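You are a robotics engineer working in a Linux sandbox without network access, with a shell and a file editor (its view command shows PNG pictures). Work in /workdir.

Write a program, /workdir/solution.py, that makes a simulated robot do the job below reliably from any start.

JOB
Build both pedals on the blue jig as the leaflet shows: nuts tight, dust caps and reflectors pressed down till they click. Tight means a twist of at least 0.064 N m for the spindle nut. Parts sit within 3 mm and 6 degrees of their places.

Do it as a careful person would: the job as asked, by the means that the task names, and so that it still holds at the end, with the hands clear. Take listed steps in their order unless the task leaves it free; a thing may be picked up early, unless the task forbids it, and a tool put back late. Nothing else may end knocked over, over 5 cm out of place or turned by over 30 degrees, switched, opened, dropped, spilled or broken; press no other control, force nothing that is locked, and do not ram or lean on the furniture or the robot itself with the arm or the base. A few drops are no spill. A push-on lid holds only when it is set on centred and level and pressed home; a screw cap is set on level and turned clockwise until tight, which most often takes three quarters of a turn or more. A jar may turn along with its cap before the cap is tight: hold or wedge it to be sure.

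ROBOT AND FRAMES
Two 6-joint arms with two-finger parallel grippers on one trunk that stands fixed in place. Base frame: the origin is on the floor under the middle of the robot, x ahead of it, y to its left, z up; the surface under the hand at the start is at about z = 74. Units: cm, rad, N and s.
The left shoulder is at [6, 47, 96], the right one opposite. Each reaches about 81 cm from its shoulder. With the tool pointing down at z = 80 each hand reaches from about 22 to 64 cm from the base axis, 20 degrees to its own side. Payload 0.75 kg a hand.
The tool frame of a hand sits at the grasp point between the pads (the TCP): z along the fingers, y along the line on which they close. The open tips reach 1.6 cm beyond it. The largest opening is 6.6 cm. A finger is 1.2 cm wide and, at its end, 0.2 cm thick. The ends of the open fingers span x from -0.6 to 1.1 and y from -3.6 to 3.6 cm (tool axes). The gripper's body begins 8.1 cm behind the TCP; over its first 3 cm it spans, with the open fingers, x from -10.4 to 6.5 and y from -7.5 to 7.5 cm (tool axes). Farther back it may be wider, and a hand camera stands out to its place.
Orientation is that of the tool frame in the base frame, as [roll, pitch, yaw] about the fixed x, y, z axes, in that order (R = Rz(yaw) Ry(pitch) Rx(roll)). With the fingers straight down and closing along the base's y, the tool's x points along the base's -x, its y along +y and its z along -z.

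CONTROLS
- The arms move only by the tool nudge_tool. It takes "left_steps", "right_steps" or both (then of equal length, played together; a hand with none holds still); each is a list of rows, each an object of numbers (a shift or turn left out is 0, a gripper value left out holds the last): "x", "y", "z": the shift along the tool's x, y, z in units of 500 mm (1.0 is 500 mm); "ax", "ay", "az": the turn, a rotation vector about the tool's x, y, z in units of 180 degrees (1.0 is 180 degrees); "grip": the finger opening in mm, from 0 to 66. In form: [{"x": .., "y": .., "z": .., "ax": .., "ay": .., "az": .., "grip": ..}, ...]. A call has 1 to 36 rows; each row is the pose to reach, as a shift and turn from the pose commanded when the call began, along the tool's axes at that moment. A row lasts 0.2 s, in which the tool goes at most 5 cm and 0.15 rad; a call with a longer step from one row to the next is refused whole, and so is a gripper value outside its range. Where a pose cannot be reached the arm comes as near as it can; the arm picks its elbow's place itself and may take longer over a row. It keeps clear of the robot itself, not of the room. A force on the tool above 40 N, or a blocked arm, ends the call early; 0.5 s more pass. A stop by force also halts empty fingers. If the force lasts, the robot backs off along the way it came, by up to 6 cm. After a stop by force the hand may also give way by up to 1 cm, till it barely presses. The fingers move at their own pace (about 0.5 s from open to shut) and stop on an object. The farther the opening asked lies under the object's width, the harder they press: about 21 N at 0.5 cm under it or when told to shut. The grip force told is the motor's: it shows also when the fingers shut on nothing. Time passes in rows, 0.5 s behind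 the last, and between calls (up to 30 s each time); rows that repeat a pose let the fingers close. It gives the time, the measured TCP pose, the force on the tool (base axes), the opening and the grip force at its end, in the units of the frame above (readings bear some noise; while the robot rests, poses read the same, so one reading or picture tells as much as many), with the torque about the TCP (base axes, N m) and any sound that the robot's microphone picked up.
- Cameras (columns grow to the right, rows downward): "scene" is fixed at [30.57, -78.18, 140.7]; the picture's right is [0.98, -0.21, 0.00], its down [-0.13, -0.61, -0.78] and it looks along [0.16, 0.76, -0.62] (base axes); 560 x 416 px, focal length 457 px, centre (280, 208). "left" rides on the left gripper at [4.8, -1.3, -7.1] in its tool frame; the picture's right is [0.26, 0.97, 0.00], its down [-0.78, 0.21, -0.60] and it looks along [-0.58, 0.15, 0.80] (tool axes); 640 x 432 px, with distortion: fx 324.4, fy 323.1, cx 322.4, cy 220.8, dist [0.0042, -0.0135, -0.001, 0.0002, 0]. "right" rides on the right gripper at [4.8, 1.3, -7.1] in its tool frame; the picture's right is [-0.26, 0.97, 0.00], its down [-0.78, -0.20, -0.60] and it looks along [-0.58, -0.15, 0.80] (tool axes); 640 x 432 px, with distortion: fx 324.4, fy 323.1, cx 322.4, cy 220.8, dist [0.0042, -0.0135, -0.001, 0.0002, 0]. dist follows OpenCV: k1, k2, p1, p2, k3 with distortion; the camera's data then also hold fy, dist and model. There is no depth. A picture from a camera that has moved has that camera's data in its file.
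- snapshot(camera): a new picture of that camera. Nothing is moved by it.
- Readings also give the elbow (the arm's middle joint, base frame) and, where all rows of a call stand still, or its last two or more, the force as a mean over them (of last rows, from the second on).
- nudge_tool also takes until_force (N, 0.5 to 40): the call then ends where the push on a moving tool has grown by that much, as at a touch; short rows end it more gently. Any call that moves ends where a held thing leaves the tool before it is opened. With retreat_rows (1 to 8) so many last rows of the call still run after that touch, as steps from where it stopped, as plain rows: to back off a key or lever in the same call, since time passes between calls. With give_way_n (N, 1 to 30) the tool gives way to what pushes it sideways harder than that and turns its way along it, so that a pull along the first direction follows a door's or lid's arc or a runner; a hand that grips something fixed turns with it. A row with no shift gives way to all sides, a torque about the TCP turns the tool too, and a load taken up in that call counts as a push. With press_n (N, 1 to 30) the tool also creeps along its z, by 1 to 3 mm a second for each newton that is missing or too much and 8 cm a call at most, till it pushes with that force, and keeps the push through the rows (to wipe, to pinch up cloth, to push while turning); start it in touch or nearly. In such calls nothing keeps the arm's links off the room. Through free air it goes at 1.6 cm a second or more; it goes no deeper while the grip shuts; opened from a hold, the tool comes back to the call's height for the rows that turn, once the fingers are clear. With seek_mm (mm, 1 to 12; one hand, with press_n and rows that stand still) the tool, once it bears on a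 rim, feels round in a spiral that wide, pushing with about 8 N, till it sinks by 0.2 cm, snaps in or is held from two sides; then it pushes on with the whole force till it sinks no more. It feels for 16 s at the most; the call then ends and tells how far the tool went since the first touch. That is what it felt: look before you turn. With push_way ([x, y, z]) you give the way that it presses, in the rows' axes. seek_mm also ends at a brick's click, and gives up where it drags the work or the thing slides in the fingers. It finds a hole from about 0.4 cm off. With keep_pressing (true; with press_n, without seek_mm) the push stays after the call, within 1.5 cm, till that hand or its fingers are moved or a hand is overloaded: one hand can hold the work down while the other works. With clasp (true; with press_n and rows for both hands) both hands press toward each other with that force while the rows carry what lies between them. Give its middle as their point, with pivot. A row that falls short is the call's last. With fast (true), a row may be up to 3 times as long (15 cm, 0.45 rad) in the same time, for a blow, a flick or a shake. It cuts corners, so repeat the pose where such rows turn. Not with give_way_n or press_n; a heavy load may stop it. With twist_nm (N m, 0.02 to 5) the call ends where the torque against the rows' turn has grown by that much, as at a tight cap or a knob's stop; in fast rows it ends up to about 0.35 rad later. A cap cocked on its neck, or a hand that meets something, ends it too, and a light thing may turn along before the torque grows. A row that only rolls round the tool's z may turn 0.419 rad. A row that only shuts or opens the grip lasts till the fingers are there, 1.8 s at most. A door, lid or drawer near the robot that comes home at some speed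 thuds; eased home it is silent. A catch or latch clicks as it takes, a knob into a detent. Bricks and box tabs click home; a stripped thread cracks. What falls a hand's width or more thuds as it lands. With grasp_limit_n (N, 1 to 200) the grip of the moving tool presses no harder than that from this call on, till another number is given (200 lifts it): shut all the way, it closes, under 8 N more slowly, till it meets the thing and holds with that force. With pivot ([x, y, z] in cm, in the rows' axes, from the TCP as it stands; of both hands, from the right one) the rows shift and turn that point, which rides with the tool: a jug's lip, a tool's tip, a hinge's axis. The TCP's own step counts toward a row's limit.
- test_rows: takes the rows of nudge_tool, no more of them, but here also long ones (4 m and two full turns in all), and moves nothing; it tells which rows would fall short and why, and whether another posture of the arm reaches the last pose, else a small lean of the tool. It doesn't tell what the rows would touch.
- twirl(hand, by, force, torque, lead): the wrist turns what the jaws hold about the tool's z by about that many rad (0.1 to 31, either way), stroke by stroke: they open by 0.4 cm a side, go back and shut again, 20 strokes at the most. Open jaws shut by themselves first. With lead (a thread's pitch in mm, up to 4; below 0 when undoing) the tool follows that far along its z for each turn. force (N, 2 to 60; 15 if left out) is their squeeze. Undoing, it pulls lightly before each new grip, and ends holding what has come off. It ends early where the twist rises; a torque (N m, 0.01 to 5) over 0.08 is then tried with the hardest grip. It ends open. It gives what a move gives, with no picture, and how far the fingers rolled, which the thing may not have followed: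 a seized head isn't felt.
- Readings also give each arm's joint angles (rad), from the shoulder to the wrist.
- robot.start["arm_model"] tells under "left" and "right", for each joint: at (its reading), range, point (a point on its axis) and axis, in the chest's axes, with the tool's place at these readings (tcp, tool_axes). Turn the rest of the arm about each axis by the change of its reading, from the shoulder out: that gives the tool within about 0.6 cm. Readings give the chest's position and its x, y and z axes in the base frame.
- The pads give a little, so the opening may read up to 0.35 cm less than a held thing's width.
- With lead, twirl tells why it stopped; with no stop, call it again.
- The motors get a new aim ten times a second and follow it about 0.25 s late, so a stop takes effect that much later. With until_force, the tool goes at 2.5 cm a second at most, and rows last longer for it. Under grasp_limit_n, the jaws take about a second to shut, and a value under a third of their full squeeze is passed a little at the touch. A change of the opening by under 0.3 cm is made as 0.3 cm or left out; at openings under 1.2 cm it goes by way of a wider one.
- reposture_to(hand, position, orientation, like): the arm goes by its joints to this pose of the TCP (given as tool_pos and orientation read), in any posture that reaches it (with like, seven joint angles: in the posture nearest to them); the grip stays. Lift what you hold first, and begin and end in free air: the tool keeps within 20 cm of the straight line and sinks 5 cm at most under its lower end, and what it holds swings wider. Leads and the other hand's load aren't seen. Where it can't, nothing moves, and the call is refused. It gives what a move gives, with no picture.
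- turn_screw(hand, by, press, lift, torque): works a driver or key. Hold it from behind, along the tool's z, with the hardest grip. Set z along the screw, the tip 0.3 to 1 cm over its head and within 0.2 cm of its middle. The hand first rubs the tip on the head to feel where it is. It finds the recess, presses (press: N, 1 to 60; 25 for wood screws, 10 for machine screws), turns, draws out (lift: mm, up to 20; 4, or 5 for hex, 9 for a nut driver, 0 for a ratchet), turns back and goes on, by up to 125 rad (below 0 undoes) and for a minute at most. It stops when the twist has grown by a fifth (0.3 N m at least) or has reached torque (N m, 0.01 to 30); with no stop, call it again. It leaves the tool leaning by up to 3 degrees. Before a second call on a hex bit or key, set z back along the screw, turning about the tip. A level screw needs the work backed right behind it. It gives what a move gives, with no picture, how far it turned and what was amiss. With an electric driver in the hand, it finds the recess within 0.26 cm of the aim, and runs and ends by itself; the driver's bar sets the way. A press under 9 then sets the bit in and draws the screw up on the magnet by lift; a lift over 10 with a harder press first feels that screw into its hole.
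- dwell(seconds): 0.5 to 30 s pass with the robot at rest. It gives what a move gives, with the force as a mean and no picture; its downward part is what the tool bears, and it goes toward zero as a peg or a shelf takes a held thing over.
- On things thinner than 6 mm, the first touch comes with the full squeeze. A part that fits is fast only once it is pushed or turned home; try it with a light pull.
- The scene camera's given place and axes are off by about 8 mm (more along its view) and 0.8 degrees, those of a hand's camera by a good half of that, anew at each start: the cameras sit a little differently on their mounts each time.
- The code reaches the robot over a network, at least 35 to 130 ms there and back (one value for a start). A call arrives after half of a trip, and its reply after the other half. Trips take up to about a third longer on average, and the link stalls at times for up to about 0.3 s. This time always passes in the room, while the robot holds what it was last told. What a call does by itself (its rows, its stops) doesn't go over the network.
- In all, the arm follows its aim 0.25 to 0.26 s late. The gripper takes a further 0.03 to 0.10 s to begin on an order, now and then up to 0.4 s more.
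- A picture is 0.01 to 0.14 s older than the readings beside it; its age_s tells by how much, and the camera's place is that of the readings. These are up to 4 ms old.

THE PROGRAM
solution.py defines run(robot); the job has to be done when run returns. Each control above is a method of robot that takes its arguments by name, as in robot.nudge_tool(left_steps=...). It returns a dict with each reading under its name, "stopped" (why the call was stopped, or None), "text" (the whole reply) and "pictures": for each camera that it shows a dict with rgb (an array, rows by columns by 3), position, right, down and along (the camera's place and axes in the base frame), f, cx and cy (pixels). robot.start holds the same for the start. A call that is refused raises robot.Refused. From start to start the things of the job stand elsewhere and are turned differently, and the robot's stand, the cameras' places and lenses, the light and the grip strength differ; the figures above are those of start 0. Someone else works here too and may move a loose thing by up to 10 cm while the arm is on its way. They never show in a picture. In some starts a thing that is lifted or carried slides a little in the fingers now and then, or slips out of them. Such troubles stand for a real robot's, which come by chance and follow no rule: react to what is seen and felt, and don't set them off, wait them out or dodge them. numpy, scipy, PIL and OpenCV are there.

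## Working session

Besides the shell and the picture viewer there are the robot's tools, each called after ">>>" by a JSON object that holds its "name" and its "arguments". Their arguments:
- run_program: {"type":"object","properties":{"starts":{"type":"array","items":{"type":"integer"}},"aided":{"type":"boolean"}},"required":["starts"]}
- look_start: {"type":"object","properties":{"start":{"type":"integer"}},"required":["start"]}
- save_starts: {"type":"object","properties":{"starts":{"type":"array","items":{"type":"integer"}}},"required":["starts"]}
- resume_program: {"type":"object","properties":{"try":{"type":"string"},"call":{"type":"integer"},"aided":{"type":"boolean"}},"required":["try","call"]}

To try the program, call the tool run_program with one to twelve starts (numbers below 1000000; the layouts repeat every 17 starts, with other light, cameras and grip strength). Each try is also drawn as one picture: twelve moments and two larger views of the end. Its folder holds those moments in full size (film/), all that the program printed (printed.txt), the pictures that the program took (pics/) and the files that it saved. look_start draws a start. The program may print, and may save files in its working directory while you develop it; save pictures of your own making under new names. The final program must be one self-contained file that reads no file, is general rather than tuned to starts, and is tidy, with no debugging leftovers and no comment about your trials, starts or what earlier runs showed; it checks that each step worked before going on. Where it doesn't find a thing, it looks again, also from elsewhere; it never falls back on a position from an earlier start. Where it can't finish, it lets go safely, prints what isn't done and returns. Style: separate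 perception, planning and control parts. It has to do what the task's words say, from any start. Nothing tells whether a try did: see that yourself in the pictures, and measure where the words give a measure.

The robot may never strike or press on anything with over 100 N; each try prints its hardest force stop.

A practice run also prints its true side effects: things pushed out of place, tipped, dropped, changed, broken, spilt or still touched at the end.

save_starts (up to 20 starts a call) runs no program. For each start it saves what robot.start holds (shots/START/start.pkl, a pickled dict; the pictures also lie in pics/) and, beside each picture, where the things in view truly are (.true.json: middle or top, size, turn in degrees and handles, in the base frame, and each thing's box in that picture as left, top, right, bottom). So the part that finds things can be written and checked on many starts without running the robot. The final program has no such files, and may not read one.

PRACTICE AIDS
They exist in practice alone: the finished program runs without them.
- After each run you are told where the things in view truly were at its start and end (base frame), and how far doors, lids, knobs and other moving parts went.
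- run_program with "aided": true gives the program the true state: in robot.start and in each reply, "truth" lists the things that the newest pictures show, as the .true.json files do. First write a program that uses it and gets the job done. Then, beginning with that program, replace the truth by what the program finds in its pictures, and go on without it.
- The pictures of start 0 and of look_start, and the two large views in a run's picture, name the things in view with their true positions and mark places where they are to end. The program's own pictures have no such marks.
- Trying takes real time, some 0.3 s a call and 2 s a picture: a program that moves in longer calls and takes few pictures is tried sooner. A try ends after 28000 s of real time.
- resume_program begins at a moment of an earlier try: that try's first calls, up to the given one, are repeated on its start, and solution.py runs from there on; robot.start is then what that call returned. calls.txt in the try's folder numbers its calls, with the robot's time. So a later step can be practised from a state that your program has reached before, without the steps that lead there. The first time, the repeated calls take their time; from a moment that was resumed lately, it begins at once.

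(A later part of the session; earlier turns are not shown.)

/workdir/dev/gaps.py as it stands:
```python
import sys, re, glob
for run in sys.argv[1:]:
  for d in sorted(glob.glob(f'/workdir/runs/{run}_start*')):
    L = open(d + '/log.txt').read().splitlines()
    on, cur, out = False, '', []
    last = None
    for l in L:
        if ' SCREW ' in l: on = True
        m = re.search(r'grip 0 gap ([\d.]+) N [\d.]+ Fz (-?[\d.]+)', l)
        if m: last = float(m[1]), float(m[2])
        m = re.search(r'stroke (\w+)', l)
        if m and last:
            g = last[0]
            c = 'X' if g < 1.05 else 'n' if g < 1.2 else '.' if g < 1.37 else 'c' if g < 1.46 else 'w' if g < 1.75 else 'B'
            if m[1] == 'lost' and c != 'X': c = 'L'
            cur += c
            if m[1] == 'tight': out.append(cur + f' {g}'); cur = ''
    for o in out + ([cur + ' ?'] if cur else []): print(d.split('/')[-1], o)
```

>>> {"name": "resume_program", "arguments": {"try": "054_start189", "call": 583}}

```text
start 189: the program ran to its end; ended at 1622 s after 437 calls; force stops 0; side effects: none; picture: runs/055_start189/film.png
truly, at the start (base frame, cm): pedal spindle middle [60.6, 19.7, 81.7], turned -83.0 degrees; dust seal middle [45.5, 17.9, 76.4], turned -83.0 degrees; inner bearing middle [44.8, 23.7, 76.5], turned -83.0 degrees; pedal body middle [48.7, 10.3, 78.4], turned 106.0 degrees; outer bearing middle [44.1, 29.5, 76.5], turned -83.0 degrees; spindle washer middle [43.5, 35.2, 76.4], turned -83.0 degrees; pedal spindle middle [62.2, -18.8, 81.7], turned -84.0 degrees; dust seal middle [47.1, -20.5, 76.4], turned -84.0 degrees; inner bearing middle [47.8, -26.2, 76.5], turned -84.0 degrees; pedal body middle [39.5, -9.9, 78.4], turned 33.0 degrees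; spindle nut middle [52.6, 18.8, 76.6], turned -83.0 degrees; dust cap middle [65.6, 7.1, 75.0], turned -22.0 degrees; pedal reflector middle [51.3, 30.5, 78.5], turned -83.0 degrees; pedal reflector middle [50.6, 36.3, 78.5], turned -83.0 degrees; spindle nut middle [54.3, -19.7, 76.6], turned -84.0 degrees; dust cap middle [41.8, 4.7, 75.0], turned -5.0 degrees
truly, at the end (base frame, cm): pedal spindle middle [54.0, 7.8, 81.5], turned -94.0 degrees; pedal body middle [54.0, 7.7, 82.2], turned 27.0 degrees; outer bearing middle [54.0, 7.8, 86.4], turned 108.0 degrees; spindle washer middle [54.0, 7.8, 86.7], turned 33.0 degrees; pedal body middle [54.1, -5.8, 82.2], turned 83.0 degrees; spindle nut middle [54.0, 7.8, 87.2], turned -114.0 degrees; pedal reflector middle [51.4, 30.3, 78.5], turned -83.0 degrees; pedal reflector middle [50.7, 36.0, 78.5], turned -83.0 degrees; dust cap middle [41.8, 4.7, 75.0], turned -5.0 degrees; pedal reflector middle [55.6, -31.4, 78.5], turned -84.0 degrees; pedal reflector middle [56.2, -37.2, 78.5], turned -84.0 degrees; pedal parts board middle [52.5, 27.4, 76.2], turned -83.0 degrees; pedal parts board middle [56.1, -28.3, 76.2], turned -84.0 degrees
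Not done: the right pedal's nut, the left pedal's cap, the right pedal's cap, the left ped
```

```bash
cd /workdir; grep -v "  look\|twist\|track\|stroke\|settled\|grip 2.3" runs/055_start189/log.txt | cut -c1-170 | head -n 50; python dev/gaps.py 055
```

```text
#584 == BUILD the right pedal's washer t=878 cpu=2
#589 confirms False washer ['washe 0.71/37'] presence 0.02
#589 confirms False washer ['washe 0.57/19'] presence 0.03
#589 FIND washer lost [54.  -5.7 86.8] tilt 0 yaw 100
#598 leads [array([58.4, -1.5, 74.6]), array([53.7, -4.1, 86.4])]
#598 MISHAP neither hand gets there
#598 MISHAP neither hand gets there
#601 MISHAP neither hand gets there
#601 MISHAP neither hand gets there
#605 MISHAP neither hand gets there
#605 MISHAP neither hand gets there
#608 spot False washer lost [58.4 -1.5 74.6] tilt 126 yaw -146 [(601, 'washe 0.16/25'), (605, 'washe 0.20/23'), (608, 'washe 0.30/23')]
#618 spot True washer free [53.7 -4.2 86.4] tilt 15 yaw -72 [(611, 'washe 0.85/55'), (615, 'washe 0.80/45'), (618, 'washe 0.84/52')]
#618 plan 2.4 right final pt [0.  0.  0.1] skew 0 way 0 az 60 lean -31 at [53.3 -4.8 87.4] -> az 70 lean -40 at [53.8 -6.5 88.5]
#618 INSPECT right
#620 spot True washer free [53.7 -4.1 86.4] tilt 15 yaw -74 [(620, 'washe 0.82/51')]
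#620 plan 2.4 right final pt [0.  0.  0.1] skew 0 way 0 az 69 lean -29 at [53.5 -4.7 87.4] -> az 70 lean -40 at [53.8 -6.5 88.5]
#620 PICK right
#631   grip 0 gap 1.45 N 25.0 Fz 2.9 tz -0.04
#633 plan 0.6 right final pt [0.  0.  0.1] skew 0 way 0 az 67 lean -30 at [53.4 -4.6 90.6] -> az 69 lean -40 at [53.7 -6.6 88.7]
#633 INSERT right
#639  feel [-1.4   0.27] h 13.16 up -0.02 F [-5.2 -3.3  0.6]
#641  sunk to 12.51 F [-0.2 -0.7  4.1]
#642  feel [1.14 1.09] h 12.51 up -0.02 F [-0.2 -0.7  4.1]
#644  sunk to 12.09 F [-1.6 -1.1  2.2]
#645  feel [-0.24  0.06] h 12.09 up -0.01 F [-1.6 -1.1  2.2]
#647   grip 2.6 gap 2.62 N 0.0 Fz 0.4 tz 0.02
#649 confirms True washer ['washe 0.78/35'] presence 0.87
#649 == BUILD the left pedal's nut t=1069 cpu=59
#649 plan 0.7 left final pt [0.  0.  0.3] skew 0 way 0 az 5 lean -33 at [52.  18.7 77.5] -> az -20 lean -33 at [53.3  8.1 88.7]
#650 INSPECT left
#653 plan 0.7 left final pt [0.  0.  0.3] skew 0 way 0 az 5 lean -33 at [52.  18.8 77.5] -> az -20 lean -33 at [53.3  8.1 88.7]
#653 PICK left
#667   grip 0 gap 1.24 N 25.6 Fz -0.2 tz 0.08
#669 plan 0.3 left final pt [0.  0.  0.3] skew 0 way 0 az 4 lean -34 at [52.1 18.6 80.5] -> az -20 lean -33 at [53.3  8.1 88.9]
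#669 INSERT left
#675  feel [-1.37 -3.64] h 13.22 up -0.01 F [ 0.1 -1.3  1.1]
#676  sunk to 12.82 F [ 1.4 -0.8  5.3]
#677  feel [-1.51 -3.9 ] h 12.82 up -0.01 F [ 1.4 -0.8  5.3]
#679  feel [-2.45 -1.25] h 13.16 up 0.01 F [ 2.7 -2.6 -2.6]
#683  sunk to 12.45 F [-2.7  2.1  4.3]
#684  feel [-0.34  0.05] h 12.43 up 0.00 F [-2.7  2.1  4.3]
#686  feel [-0.12  0.31] h 12.40 up 0.41 F [ 4.7 -3.7 -4.5]
#690 confirms True nut ['nut 0.76/66'] presence 0.98
#690 SCREW left
#698   grip 0 gap 1.24 N 17.6 Fz 1.4 tz -0.04
#702   grip 0 gap 1.24 N 25.5 Fz -0.1 tz 0.04
#706   grip 0 gap 1.34 N 15.9 Fz 0.9 tz 0.02
#710   grip 0 gap 1.24 N 25.3 Fz 0.5 tz 0.04
#715   grip 0 gap 1.26 N 17.6 Fz 0.1 tz 0.0
055_start189 ...............................ccc.... 1.32
```

```bash
cd /workdir; cat dev/drop.py; for r in 042 043 045 046 048 052; do echo "$r: $(cat runs/${r}_start*/log.txt 2>/dev/null | grep DROP | awk '{print $3}' | sort | uniq -c | tr '\n' ' ')"; done; cat dev/dry.py | head -n 60
```

```text
def prepare(job):
    """practice of the recovery: some parts are let go once on their way"""
    seed = int(abs(job.robot.start['left_tool_pos'][0] * 1e4 + job.robot.start['pictures']['left']['f'] * 1e3)); rng = np.random.default_rng(seed + SALT); side = 1 if seed % 2 else -1
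    dropped = set()
    def some(r, j): j.places = [p for p in j.places if (BOTH or p.pedal.side == side) and Job.STEPS.index(p.kind) <= Job.STEPS.index(LAST)]
    hook(Job, 'explore', after=some)
    Job.tighten = lambda j, place: None
    Job.straighten = lambda j, pedal: None
    inner = Worker.insert
    def insert(w, place, goal):
        if place.part not in dropped and place.end != -1 and place.kind in KINDS:
            dropped.add(place.part); part = place.part
            path = w.planner.route(w.hand, place.pose(place.fit.entry + 1.6, place.yaw_of(goal)) @ inverse(part.local), w.hand.gap, part)
            k = int(rng.integers(min(4, len(path) // 2), max(2, len(path) - 1)))
            w.arm.follow(path[:k]); w.arm.follow(path[k:k + 2], grip=part.grasp.width + 1); w.arm.grip(part.grasp.width + 2)
            say('DROP', where(part), k, len(path)); w.load_gap = 99; w._check(False)
        inner(w, place, goal)
    Worker.insert = insert
    def stop(*a):
        if REC.clock > LIMIT: raise Halt
    hook(Job, 'build', before=stop); hook(Job, 'find', before=stop)
042: 
043:       9 spindle 
045:       9 spindle 
046:      14 spindle 
048: 
052: 
"""dry.py N...: the whole job on a kinematic stand-in, vision stubbed out, from the survey checkpoints"""
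import sys, os, pickle, glob, time
N = int(sys.argv[1]); os.makedirs(f'/workdir/tmp/dry{N}', exist_ok=True); os.chdir(f'/workdir/tmp/dry{N}')
if os.path.exists('log.txt'): os.remove('log.txt')
exec(compile(''.join(open(f).read() for f in sorted(glob.glob('/workdir/src/p*.py'))) + open('/workdir/dev/rec.py').read(), 'all.py', 'exec'))
class Fake:
    class Refused(Exception): pass
    def __init__(s, n):
        s.start = pickle.load(open(f'/workdir/shots/{n}/start.pkl', 'rb')); s.state = dict(s.start); s.cmd = {}; s.t = 0; s.width = 0; s.click = False; s.force = 0
    def nudge_tool(s, **k):
        h = 'left' if 'left_steps' in k else 'right'; r = k[h + '_steps'][-1]; s.t += .7 + .2 * len(k[h + '_steps'])
        T = s.cmd[h] = s.cmd[h] @ pose(50 * np.array([r[a] for a in 'xyz']), turn(math.pi * np.array([r['a' + a] for a in 'xyz'])))
        s.state.update({h + '_tool_pos': T[:3, 3], h + '_orientation': Rotation.from_matrix(T[:3, :3]).as_euler('xyz'), 'stopped': None, 'clock': s.t, h + '_ft_force': [0, 0, s.force]})
        if 'grip' in r: s.state[h + '_finger_gap'] = max(r['grip'] / 10, s.width)
        return dict(s.state, **({'heard': 'snap'} if s.click else {}))
fake = Fake(N); REC = Recorder(fake)
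ck = sorted(glob.glob(f'/workdir/runs/03[56]_start{N}/ck/*.pkl'))[0]; job = restore(ck, REC)
for h in job.scene.hands: h.links.parent = getattr(h.links, 'base', None) or h.links.parent
for w in job.workers.values(): w.arm.command = fake.cmd[w.hand.name] = w.hand.latest; fake.state[w.hand.name + '_finger_gap'] = w.hand.gap
Arm._band = lambda s, q, h: np.zeros(6)
class Dummy:
    count = 100
    def fit(s, *a): return 1
    def track(s, *a): return 1
Worker.look = lambda s, skip=None, spun=None: Dummy()
Worker._caught = lambda *a: True
hook(Job, 'bring_forward', before=lambda j, place: say('== BUILD', str(place) + '(early)', 't=0'))
Scene.check_loose = lambda *a: None
Scene.confirms = staticmethod(lambda *a: True)
Place.clicked = False
Dummy.presence = lambda *a: 1
def spot(s, part, *a): part.state = 'free'; return True
Scene.spot = spot
draw = lambda v: None
def setw(w): fake.width = w
hook(Worker, 'pick', before=lambda w, part, g: setw(g.width))
hook(Worker, '_let_go', before=lambda w: setw(0))
hook(Worker, 'press', before=lambda *a: (setw(0), setattr(fake, 'force', 5)), after=lambda *a: setattr(fake, 'force', 0))
def push(a, *x): a.clicks += 1; return True
Arm.push = push
def tighten(w, nut, pedal, axes):
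    w.travel(backed(pad_pose(apply(pedal.sway.pose, 12.5 * EZ), axes, .3), 4), 2.3); w.move(pad_pose(apply(pedal.sway.pose, 12.5 * EZ), axes, .3)); say('tighten', w.hand.name, att(w.hand.tool.pose))
Worker.screw = lambda w, nut, pedal, axes, idle, n: tighten(w, nut, pedal, axes) or True
Dummy.washer_offset = lambda *a: np.zeros(3)
Place.wrench = None
job.sights = 1
for p in job.scene.parts: p.failures = []; p.tray = p.home = None
job.scene.jig.shape = jig_shape()
def inserted(r, w, place, goal): pass
hook(Job, 'leg', after=lambda l, s, place, detour=None: l.hand is None or say('plan %.1f' % l.cost, l.hand.name, 'final' if l.final else 'REST', 'pt', l.grasp.point, 'skew %.0f way %s' % (np.linalg.norm(l.grasp.skew) / DEG, l.grasp.ways[0]), att(place.part.pose @ l.grasp.tool), '->', att(l.target @ l.grasp.tool)))
hook(Planner, 'fingertips', after=lambda r, *a, **k: say('tips %.1f' % r[0], r[1].name, att(pose(axes=r[2]))))
hook(Worker, 'sweep', after=lambda r, w, body, by, *a: say('swept by %.0f' % (by / DEG), w.hand.name, where(body)))
hook(Job, 'build', before=lambda j, place: say('== BUILD', place, 't=%.0f cpu=%.0f' % (REC.clock, time.process_time())))
hook(Worker, 'watch', after=watched)
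def mishap(s, *a): Exception.__init__(s, *a); say('MISHAP', *a)
Mishap.__init__ = mishap
def watch(a, path, *x, **k):
    w = job.workers[a.hand]
    if len(path) > 5 and k.get('free', True):
        rooms = np.array([job.planner.room(a.hand, a.hand.tool_at(q), a.hand.gap, w.load) for q in path])
```

```bash
cd /workdir; ls; ls src dev; cat tmp/opt.py; cat mk.sh; wc -l src/*.py
```

```text
__pycache__
dev
log.txt
mk.sh
pics
runs
shots
solution.py
src
start0
tmp
dev:
an1.py
an2.py
an3.py
an4.py
an5.py
an6.py
an7.py
an8.py
an9.py
base.py
base0.py
bs.py
calls.py
cc.py
cl.py
dragtest.py
drop.py
drop2.py
dry.py
dryall.sh
drysum.py
e0.py
e1.py
e2.py
e3.py
e4.py
e5.py
e6.py
e7.py
ed.py
f1.py
f10.py
f2.py
f3.py
f4.py
f5.py
f6.py
f7.py
f8.py
f9.py
fake.py
fd.py
fe.py
feas.py
gaps.py
geo.json
geo.py
gf.py
gm.py
jigpos.py
k1.py
k2.py
k3.py
k4.py
k5.py
k6.py
ld.py
lf.py
lg.py
lib.py
lifts.py
ms.sh
only_survey.py
pr.py
rec.py
rerun.py
res.sh
rf.py
rp.py
s0.py
sheet.py
sl.py
slips.py
st.py
stop_on.py
t1.py
t2.py
t3.py
t4.py
t5.py
tg.py
tq.py
vs.py
washers.py
washseq.py
washseq2.py
x2.py
x3.py
x4.py
x5.py
x6.py
x7.py
x8.py
x9.py
zoom.py

src:
p0_head.py
p1_shape.py
p2_things.py
p3_filter.py
p4_view.py
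p5_hand.py
p6_scene.py
p7_plan.py
p8_arm.py
p9_skills.py
pa_job.py
MAX_MISHAPS=400; MAX_CLOCK=1250
#!/bin/bash
cd /workdir; cat src/p*.py dev/rec.py "$@" > solution.py; python -c "import ast;ast.parse(open('solution.py').read())"
    89 src/p0_head.py
   118 src/p1_shape.py
   122 src/p2_things.py
   120 src/p3_filter.py
   274 src/p4_view.py
   140 src/p5_hand.py
   437 src/p6_scene.py
   527 src/p7_plan.py
   114 src/p8_arm.py
   494 src/p9_skills.py
   364 src/pa_job.py
  2799 total
```

```bash
cd /workdir; cat src/pa_job.py
```

```text
# ======================================================================================
# The job
# ======================================================================================

class Job:
    """Takes the leaflet's steps in their order, each on both pedals."""

    STEPS = ('spindle', 'seal', 'inner bearing', 'body', 'outer bearing', 'washer', 'nut', 'cap', 'reflector')
    LOOKOUTS = ((42, 45), (41, 24), (40, 4), (61, 4), (62, 25), (62, 46))
    IN_LINE = math.pi / 2

    def __init__(self, robot):
        self.robot, self.scene = robot, Scene(robot)
        self.planner = Planner(self.scene)
        self.workers = {hand: Worker(robot, self.scene, self.planner, hand) for hand in self.scene.hands}
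        for hand, worker in self.workers.items():
            worker.partner = self.workers[self.scene.other(hand)]
        self.places, self.crooked, self.sights = [], [], 0

    def use(self, hand):
        """The worker of a hand, with the other hand out of its way."""
        self.workers[hand].partner.park()
        return self.workers[hand]

    def attempt(self, action, *arguments):
        """Tries an action until it works, a few times at most; tells whether it did."""
        for _ in range(6):
            try:
                action(*arguments)
                return True
            except (Mishap, self.robot.Refused) as mishap:
                print(f'Mishap: {mishap}.')
        return False

    # ----- finding things

    def view_of(self, point, distance, sight=-EZ, hands=None, spun=None):
        hand, tool = self.planner.vantage(point, distance, sight, hands)
        worker = self.use(hand)
        worker.travel(tool, None if worker.load else 6.6)
        return worker.look(spun=spun) if self.scene.fixed else self.scene.view(hand)

    def next_sight(self):
        """A line of sight: straight down at first, and then slanting in ever new directions."""
        self.sights += 1
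        return -EZ + 0.55 * (self.sights > 1) * rz(2.2 * self.sights) @ EX

    def views_around(self, point, distance, hands=None):
        views = []
        for _ in range(3):
            with contextlib.suppress(Mishap):
                views.append(self.view_of(point, distance, self.next_sight(), hands))
        return views

    def survey(self):
        """Views of the whole table."""
        sight, views = self.next_sight(), []
        for hand, (x, y) in itertools.product(self.scene.hands, self.LOOKOUTS):
            with contextlib.suppress(Mishap):
                views.append(self.view_of(np.array([x, y * hand.side, TABLE]), 32, sight, [hand]))
        return views

    def explore(self):
        """Finds everything, and gives each pedal the parts on its own side."""
        scene = self.scene
        scene.fixed = []
        views = self.survey()
        with scene.recalling():
            if not scene.lay_out(views):
                raise Mishap('the jig and the trays were not found')
            for part in scene.parts:
                if part.state == 'lost':
                    scene.spot(part, views)
        for part in scene.parts:
            if part.state == 'lost':
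                with contextlib.suppress(Mishap):
                    self.find(part)
        for kind in self.STEPS:
            parts = sorted((part for part in scene.parts if part.name == kind), key=lambda part: -part.position[1])
            wanted = itertools.product(scene.pedals.values(), (1, -1) if kind == 'reflector' else (0,))
            self.places += [Place(pedal, kind, part, end) for (pedal, end), part in zip(wanted, parts)]

    def find(self, part):
        """Looks for a lost part on the pedal over which it was last, on the table around there, and then all over the table."""
        last = np.array([*part.centre[:2], TABLE + 2])
        tops = [apply(pedal.body.pose, FRAME_TOP * EZ) for pedal in self.scene.pedals.values() if pedal.body]
        areas = [(top, 16, 5) for top in tops if np.linalg.norm(part.centre - top) < 6] + [(last, 30, 30)] * int(on_table(last))
        if not (any(self.follow_up(part, self.views_around(point, distance), point, within) for point, distance, within in areas)
                or self.follow_up(part, self.survey(), last, np.inf)):
            part.reset(None, pose(last), spread(0, 0))
            raise Mishap(f'the {part.name} was not found')

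    def follow_up(self, part, views, last, within):
        """Looks closely at whatever may be a part in some views, and at its holder; tells whether it was found."""
        with self.scene.recalling():
            leads = Hunt(self.scene, part, views, last, within).leads() if views else []
        if part.tray and np.linalg.norm(((home := part.tray.pose @ part.home)[:3, 3] - last)[:2]) < min(within, 2.5):
            leads.append(home)
        for lead in leads:
            part.reset(None, lead, spread(0, 0))
            part.state = 'free'
            if self.examine(part):
                return True
        return False

    def examine(self, part):
        """Looks closely from three sides how a loose part lies; tells whether it is there at all."""
        views = self.views_around(part.centre, 14 + 1.5 * part.shape.radius)
        with self.scene.recalling():
            return self.scene.spot(part, views, part.centre, part.shape.radius + 3)

    def sits(self, place):
        """Looks from two sides whether a part that was lost over its place has got into it.
        A spindle has to show in both views, and is still free if it stands on its shoulder."""
        part, last, seat, spindle = place.part, place.part.pose, place.pose(place.fit.seat), place.kind == 'spindle'
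        if np.linalg.norm((part.centre - seat[:3, 3])[:2]) > 3:
            return False
        views = []
        for across in (-0.7, 0.7):
            sight = np.array([1.8 if place.fit.lean > 0 else 0.4, across, -1]) - 1.8 * place.outward
            with contextlib.suppress(Mishap):
                views.append(self.view_of(apply(seat, part.shape.middle), 11 + part.shape.radius, sight, spun=place.pedal.body))
        place.take(place.yaw_of(last))
        if place.wrench:
            part.local = place.local(np.clip((inverse(place.base.pose) @ last)[2, 3], NUT_HOME, place.fit.seat), place.yaw_of(last))
        part.loosen(spread([0, 0, 0.6 * spindle], 0))
        with self.scene.recalling():
            shows = sum(self.scene.confirms(view.recall(self.scene.things), part) for view in views)
        if shows <= spindle:
            part.reset(None, last, spread(0, 0))
            part.lose()
        elif spindle and part.local[2, 3] > place.fit.deep:
            part.attach(None)
            part.state = 'free'
        return part.state != 'lost'

    # ----- the steps

    def build(self, place):
        """Brings a part to its place and does what makes it stay there."""
        part, pedal = place.part, place.pedal
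        for _ in range(8):
            if part.state != 'built':
                self.bring(place)
        if part.state != 'built':
            raise Mishap(f'the {part.name} does not get to its place')
        if place.kind == 'body':
            pedal.body = part
            self.turn(pedal, self.IN_LINE, math.pi, 10 * DEG)
        elif place.kind == 'nut':
            self.tighten(place)
        elif place.kind in SNAPS and not place.clicked:
            self.press(place)
        place.done = True

    def leg(self, place, detour=None):
        """The next leg of a part's way. If there is none, a held part is set down,
        and a loose one is sought anew, since it may have been seen wrongly."""
        leg = self.planner.plan(place, detour)
        if leg.hand is None:
            if place.part.parent is None:
                place.part.lose()
            self.empty_hands()
            raise Mishap(f'no grasp takes the {place.kind} to its place')
        return leg

    def drag(self, place):
        """Drags a part that lies where the fingers can hardly take it into the open; tells whether it did.
        A cap may roll away, so it is dragged only if no grasp is left."""
        part = place.part
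        if part.parent is None and part.centre[2] < TABLE + 3.5:
            cost = self.planner.plan(place).cost
            if cost == np.inf or part.name != 'cap' and (cost > 70 or len(part.failures) > 2):
                with contextlib.suppress(Mishap):
                    self.make_way(self.scene.pedals.values(), math.pi, lambda: self.planner.dragging(part)[0], 40)
                    _, hand, tool, shift = self.planner.dragging(part)
                    self.use(hand).drag(part, tool, shift)
        return part.state == 'lost'

    def fetch(self, place, detour):
        """Finds a part and takes it up; tells whether a hand holds it now."""
        part = place.part
        for lost in self.scene.parts:
            if lost.state == 'lost' and lost is not part and lost.position.any():
                with contextlib.suppress(Mishap):
                    self.find(lost)
        if part.state == 'free' and part.parent is None and part.failures:
            self.examine(part)
        if part.state == 'lost':
            if self.sits(place):
                return False
            self.find(part)
        if place.end:
            self.make_way([place.pedal], 2 * math.pi, lambda: self.planner.plan(place, False).cost, 2)
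        self.make_way(self.scene.pedals.values(), math.pi * (1 + abs(place.end)), lambda: self.planner.plan(place).cost, 30)
        if self.drag(place):
            return False
        leg = self.leg(place, detour)
        self.use(leg.hand).inspect(part, leg.grasp)
        leg = self.leg(place, detour)
        self.use(leg.hand).pick(part, leg.grasp)
        return True

    def bring(self, place, detour=None):
        """Takes a part one leg nearer to its place. One that was loose and doesn't go in
        may have been seen the wrong way up, so it is set down and looked at again."""
        part = place.part
        from_holder = part.state == 'free' and part.parent is not None
        if part.state != 'held' and not self.fetch(place, detour):
            return
        leg = self.leg(place, detour)
        if leg.final and place.kind == 'spindle' and not from_holder:
            self.use(leg.hand).find_flats(leg.target)
            leg = self.leg(place, detour)
        if not leg.final:
            return self.use(leg.hand).set_down(leg.target)
        try:
            self.use(leg.hand).insert(place, leg.target)
        except Mishap:
            if not from_holder:
                self.empty_hands()
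            raise

    def bring_forward(self, place):
        """Moves a loose part to a handier spot, if by its turn the pedals would bar the way to it."""
        earlier = [one for one in self.places[:self.places.index(place)] if not one.done]
        with self.scene.imagining([(one.part, one.base, one.local(one.fit.seat, self.IN_LINE)) for one in earlier]):
            later = self.planner.plan(place).cost
        if later > self.planner.REGRASP and later > self.planner.plan(place, True).cost + 2:
            self.bring(place, True)

    def make_way(self, pedals, span, weigh, bearable):
        """Turns the body of one of some pedals within a span, if that eases a step whose cost is more than bearable."""
        def cost():
            try:
                return weigh()
            except Mishap:
                return np.inf

        best = (cost(), None, 0)
        for by, pedal in itertools.product(sorted(np.arange(span / 2, -span / 2, -15 * DEG), key=abs)[1:], pedals):
            if pedal.body and best[0] > bearable + abs(by):
                with self.scene.imagining([(pedal.body, pedal.sway, pedal.body.local @ pose(axes=rz(by)))]):
                    best = min(best, (cost() + 1.5 + abs(by), pedal, by), key=lambda option: option[0])
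        _, pedal, by = best
        if pedal:
            self.turn(pedal, pedal.yaw + by, 2 * math.pi, 7 * DEG)

    def turn(self, pedal, yaw, period, tolerance):
        """Pushes a body round until it has a yaw; each push goes farther by what the last one that way fell short."""
        short = {1: 0.0, -1: 0.0}
        for _ in range(10):
            before = pedal.yaw
            by = wrap(yaw - before, period)
            if abs(by) < tolerance:
                return
            way = int(np.sign(by))
            by = by / math.ceil(abs(by) / (65 * DEG)) + way * short[way]
            hand, end, axes = self.planner.sweep(pedal.body, by)
            self.use(hand).sweep(pedal.body, by, end, axes)
            short[way] = np.clip(way * wrap(before + by - pedal.yaw), -4 * DEG, 10 * DEG)
        raise Mishap('the body does not turn as it should')

    def screw(self, place, strokes):
        """Screws a nut on by some strokes and tells whether it is tight."""
        place.wrench = place.wrench or Wrench(*self.planner.fingertips(
            place.part, apply(place.pedal.sway.pose, (NUT_HOME + 0.6) * EZ), 0.3, 2.3, (0, -STROKE / 2, -STROKE))[1:])
        worker = self.use(place.wrench.hand)
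        try:
            return worker.screw(place.part, place.pedal, place.wrench, strokes)
        finally:
            worker.back_off(4)

    def centre_washer(self, pedal, nut):
        """Sees that the washer has not been knocked aside while the nut was set on.
        The finger on the side where it sticks out goes a little lower than the other."""
        def washer_offset():
            view = self.view_of(pedal.body.centre, 20, spun=pedal.body)
            return view.washer_offset(apply(pedal.sway.pose, NUT_HOME * EZ), nut)

        if np.linalg.norm(offset := washer_offset()) > 0.16:
            along = math.atan2(offset[1], offset[0]) + math.pi / 2
            _, hand, axes = self.planner.fingertips(nut, apply(pedal.sway.pose, NUT_HOME * EZ), 0.02, 3.2,
                                                    costs=lambda azimuth: (wrap(azimuth - along, math.pi) / 0.2) ** 2)
            self.use(hand).centre_washer(pedal, turn(2.5 * DEG * np.cross(EZ, unit(offset))) @ axes)
            if np.linalg.norm(washer_offset()) > 0.16:
                raise Mishap('the washer is off centre')

    def tighten(self, place):
        """Screws a nut on by a turn, centres the washer while that is still loose, and screws the nut tight."""
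        if not place.wrench:
            self.screw(place, 6)
        self.attempt(self.centre_washer, place.pedal, place.part)
        if not self.screw(place, 70):
            raise Mishap('the nut does not get tight')
        with contextlib.suppress(Mishap):
            self.view_of(place.pedal.body.centre, 20, hands=[place.wrench.hand], spun=place.pedal.body)

    def press(self, place):
        """Presses a cap or a reflector home. One that stays silent may be home already, or not there at all."""
        part, pedal = place.part, place.pedal
        if place.end:
            self.make_way([pedal], 2 * math.pi, lambda: self.planner.pressing(place)[0], 4)
        _, hand, axes = self.planner.pressing(place)
        try:
            place.clicked = any(self.use(hand).press(part, pedal, axes) for _ in range(2))
        except Mishap:
            self.is_home(place)
            raise
        place.clicked = place.clicked or self.is_home(place)
        if not place.clicked:
            raise Mishap(f'the {part.name} does not click')
        place.take(place.yaw_of(part.pose))

    def is_home(self, place):
        """Looks from the side whether a part is as deep as it goes; one that doesn't show there is lost."""
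        part = place.part
        part.loosen(spread([0, 0, 0.25], 0))
        view = self.view_of(part.top - EZ, 13, 1.8 * EX - EZ - 1.3 * place.outward, spun=place.pedal.body)
        if not self.scene.confirms(view, part):
            part.lose()
        return part.state == 'built' and part.local[2, 3] < SNAPS[place.kind].home + 0.12

    def straighten(self, pedal):
        """Sees that a body is in line with the jig."""
        self.view_of(pedal.body.centre, 20, spun=pedal.body)
        self.turn(pedal, self.IN_LINE, math.pi, 2.5 * DEG)

    def work(self):
        for worker in self.workers.values():
            self.attempt(worker.park)
        if not self.places and not self.attempt(self.explore):
            return
        for place in self.places:
            if place.kind in ('body', 'cap') and place.part.state == 'free' and not self.places[0].done:
                self.attempt(self.bring_forward, place)
                self.attempt(self.empty_hands)
        for k, place in enumerate(self.places):
            if not place.done and all(one.done or one.end for one in self.places[:k] if one.pedal is place.pedal):
                self.attempt(self.build, place)
                self.attempt(self.empty_hands)
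        self.crooked = [pedal for pedal in self.scene.pedals.values() if pedal.body and not self.attempt(self.straighten, pedal)]

    def empty_hands(self):
        for worker in self.workers.values():
            if worker.load:
                self.use(worker.hand).set_down(self.planner.parking(worker.load))

    def finish(self):
        """Lets go, takes the hands clear and tells what is not done."""
        self.attempt(self.empty_hands)
        for worker in self.workers.values():
            self.attempt(worker.park)
        undone = [str(place) for place in self.places if not place.done] if self.places else ['the whole job']
        undone += ['bringing a body in line with the jig'] * len(self.crooked)
        print('Not done: ' + ', '.join(undone) + '.' if undone else 'Both pedals are built.')


def run(robot):
    job = Job(robot)
    try:
        job.work()
    finally:
        job.finish()
```

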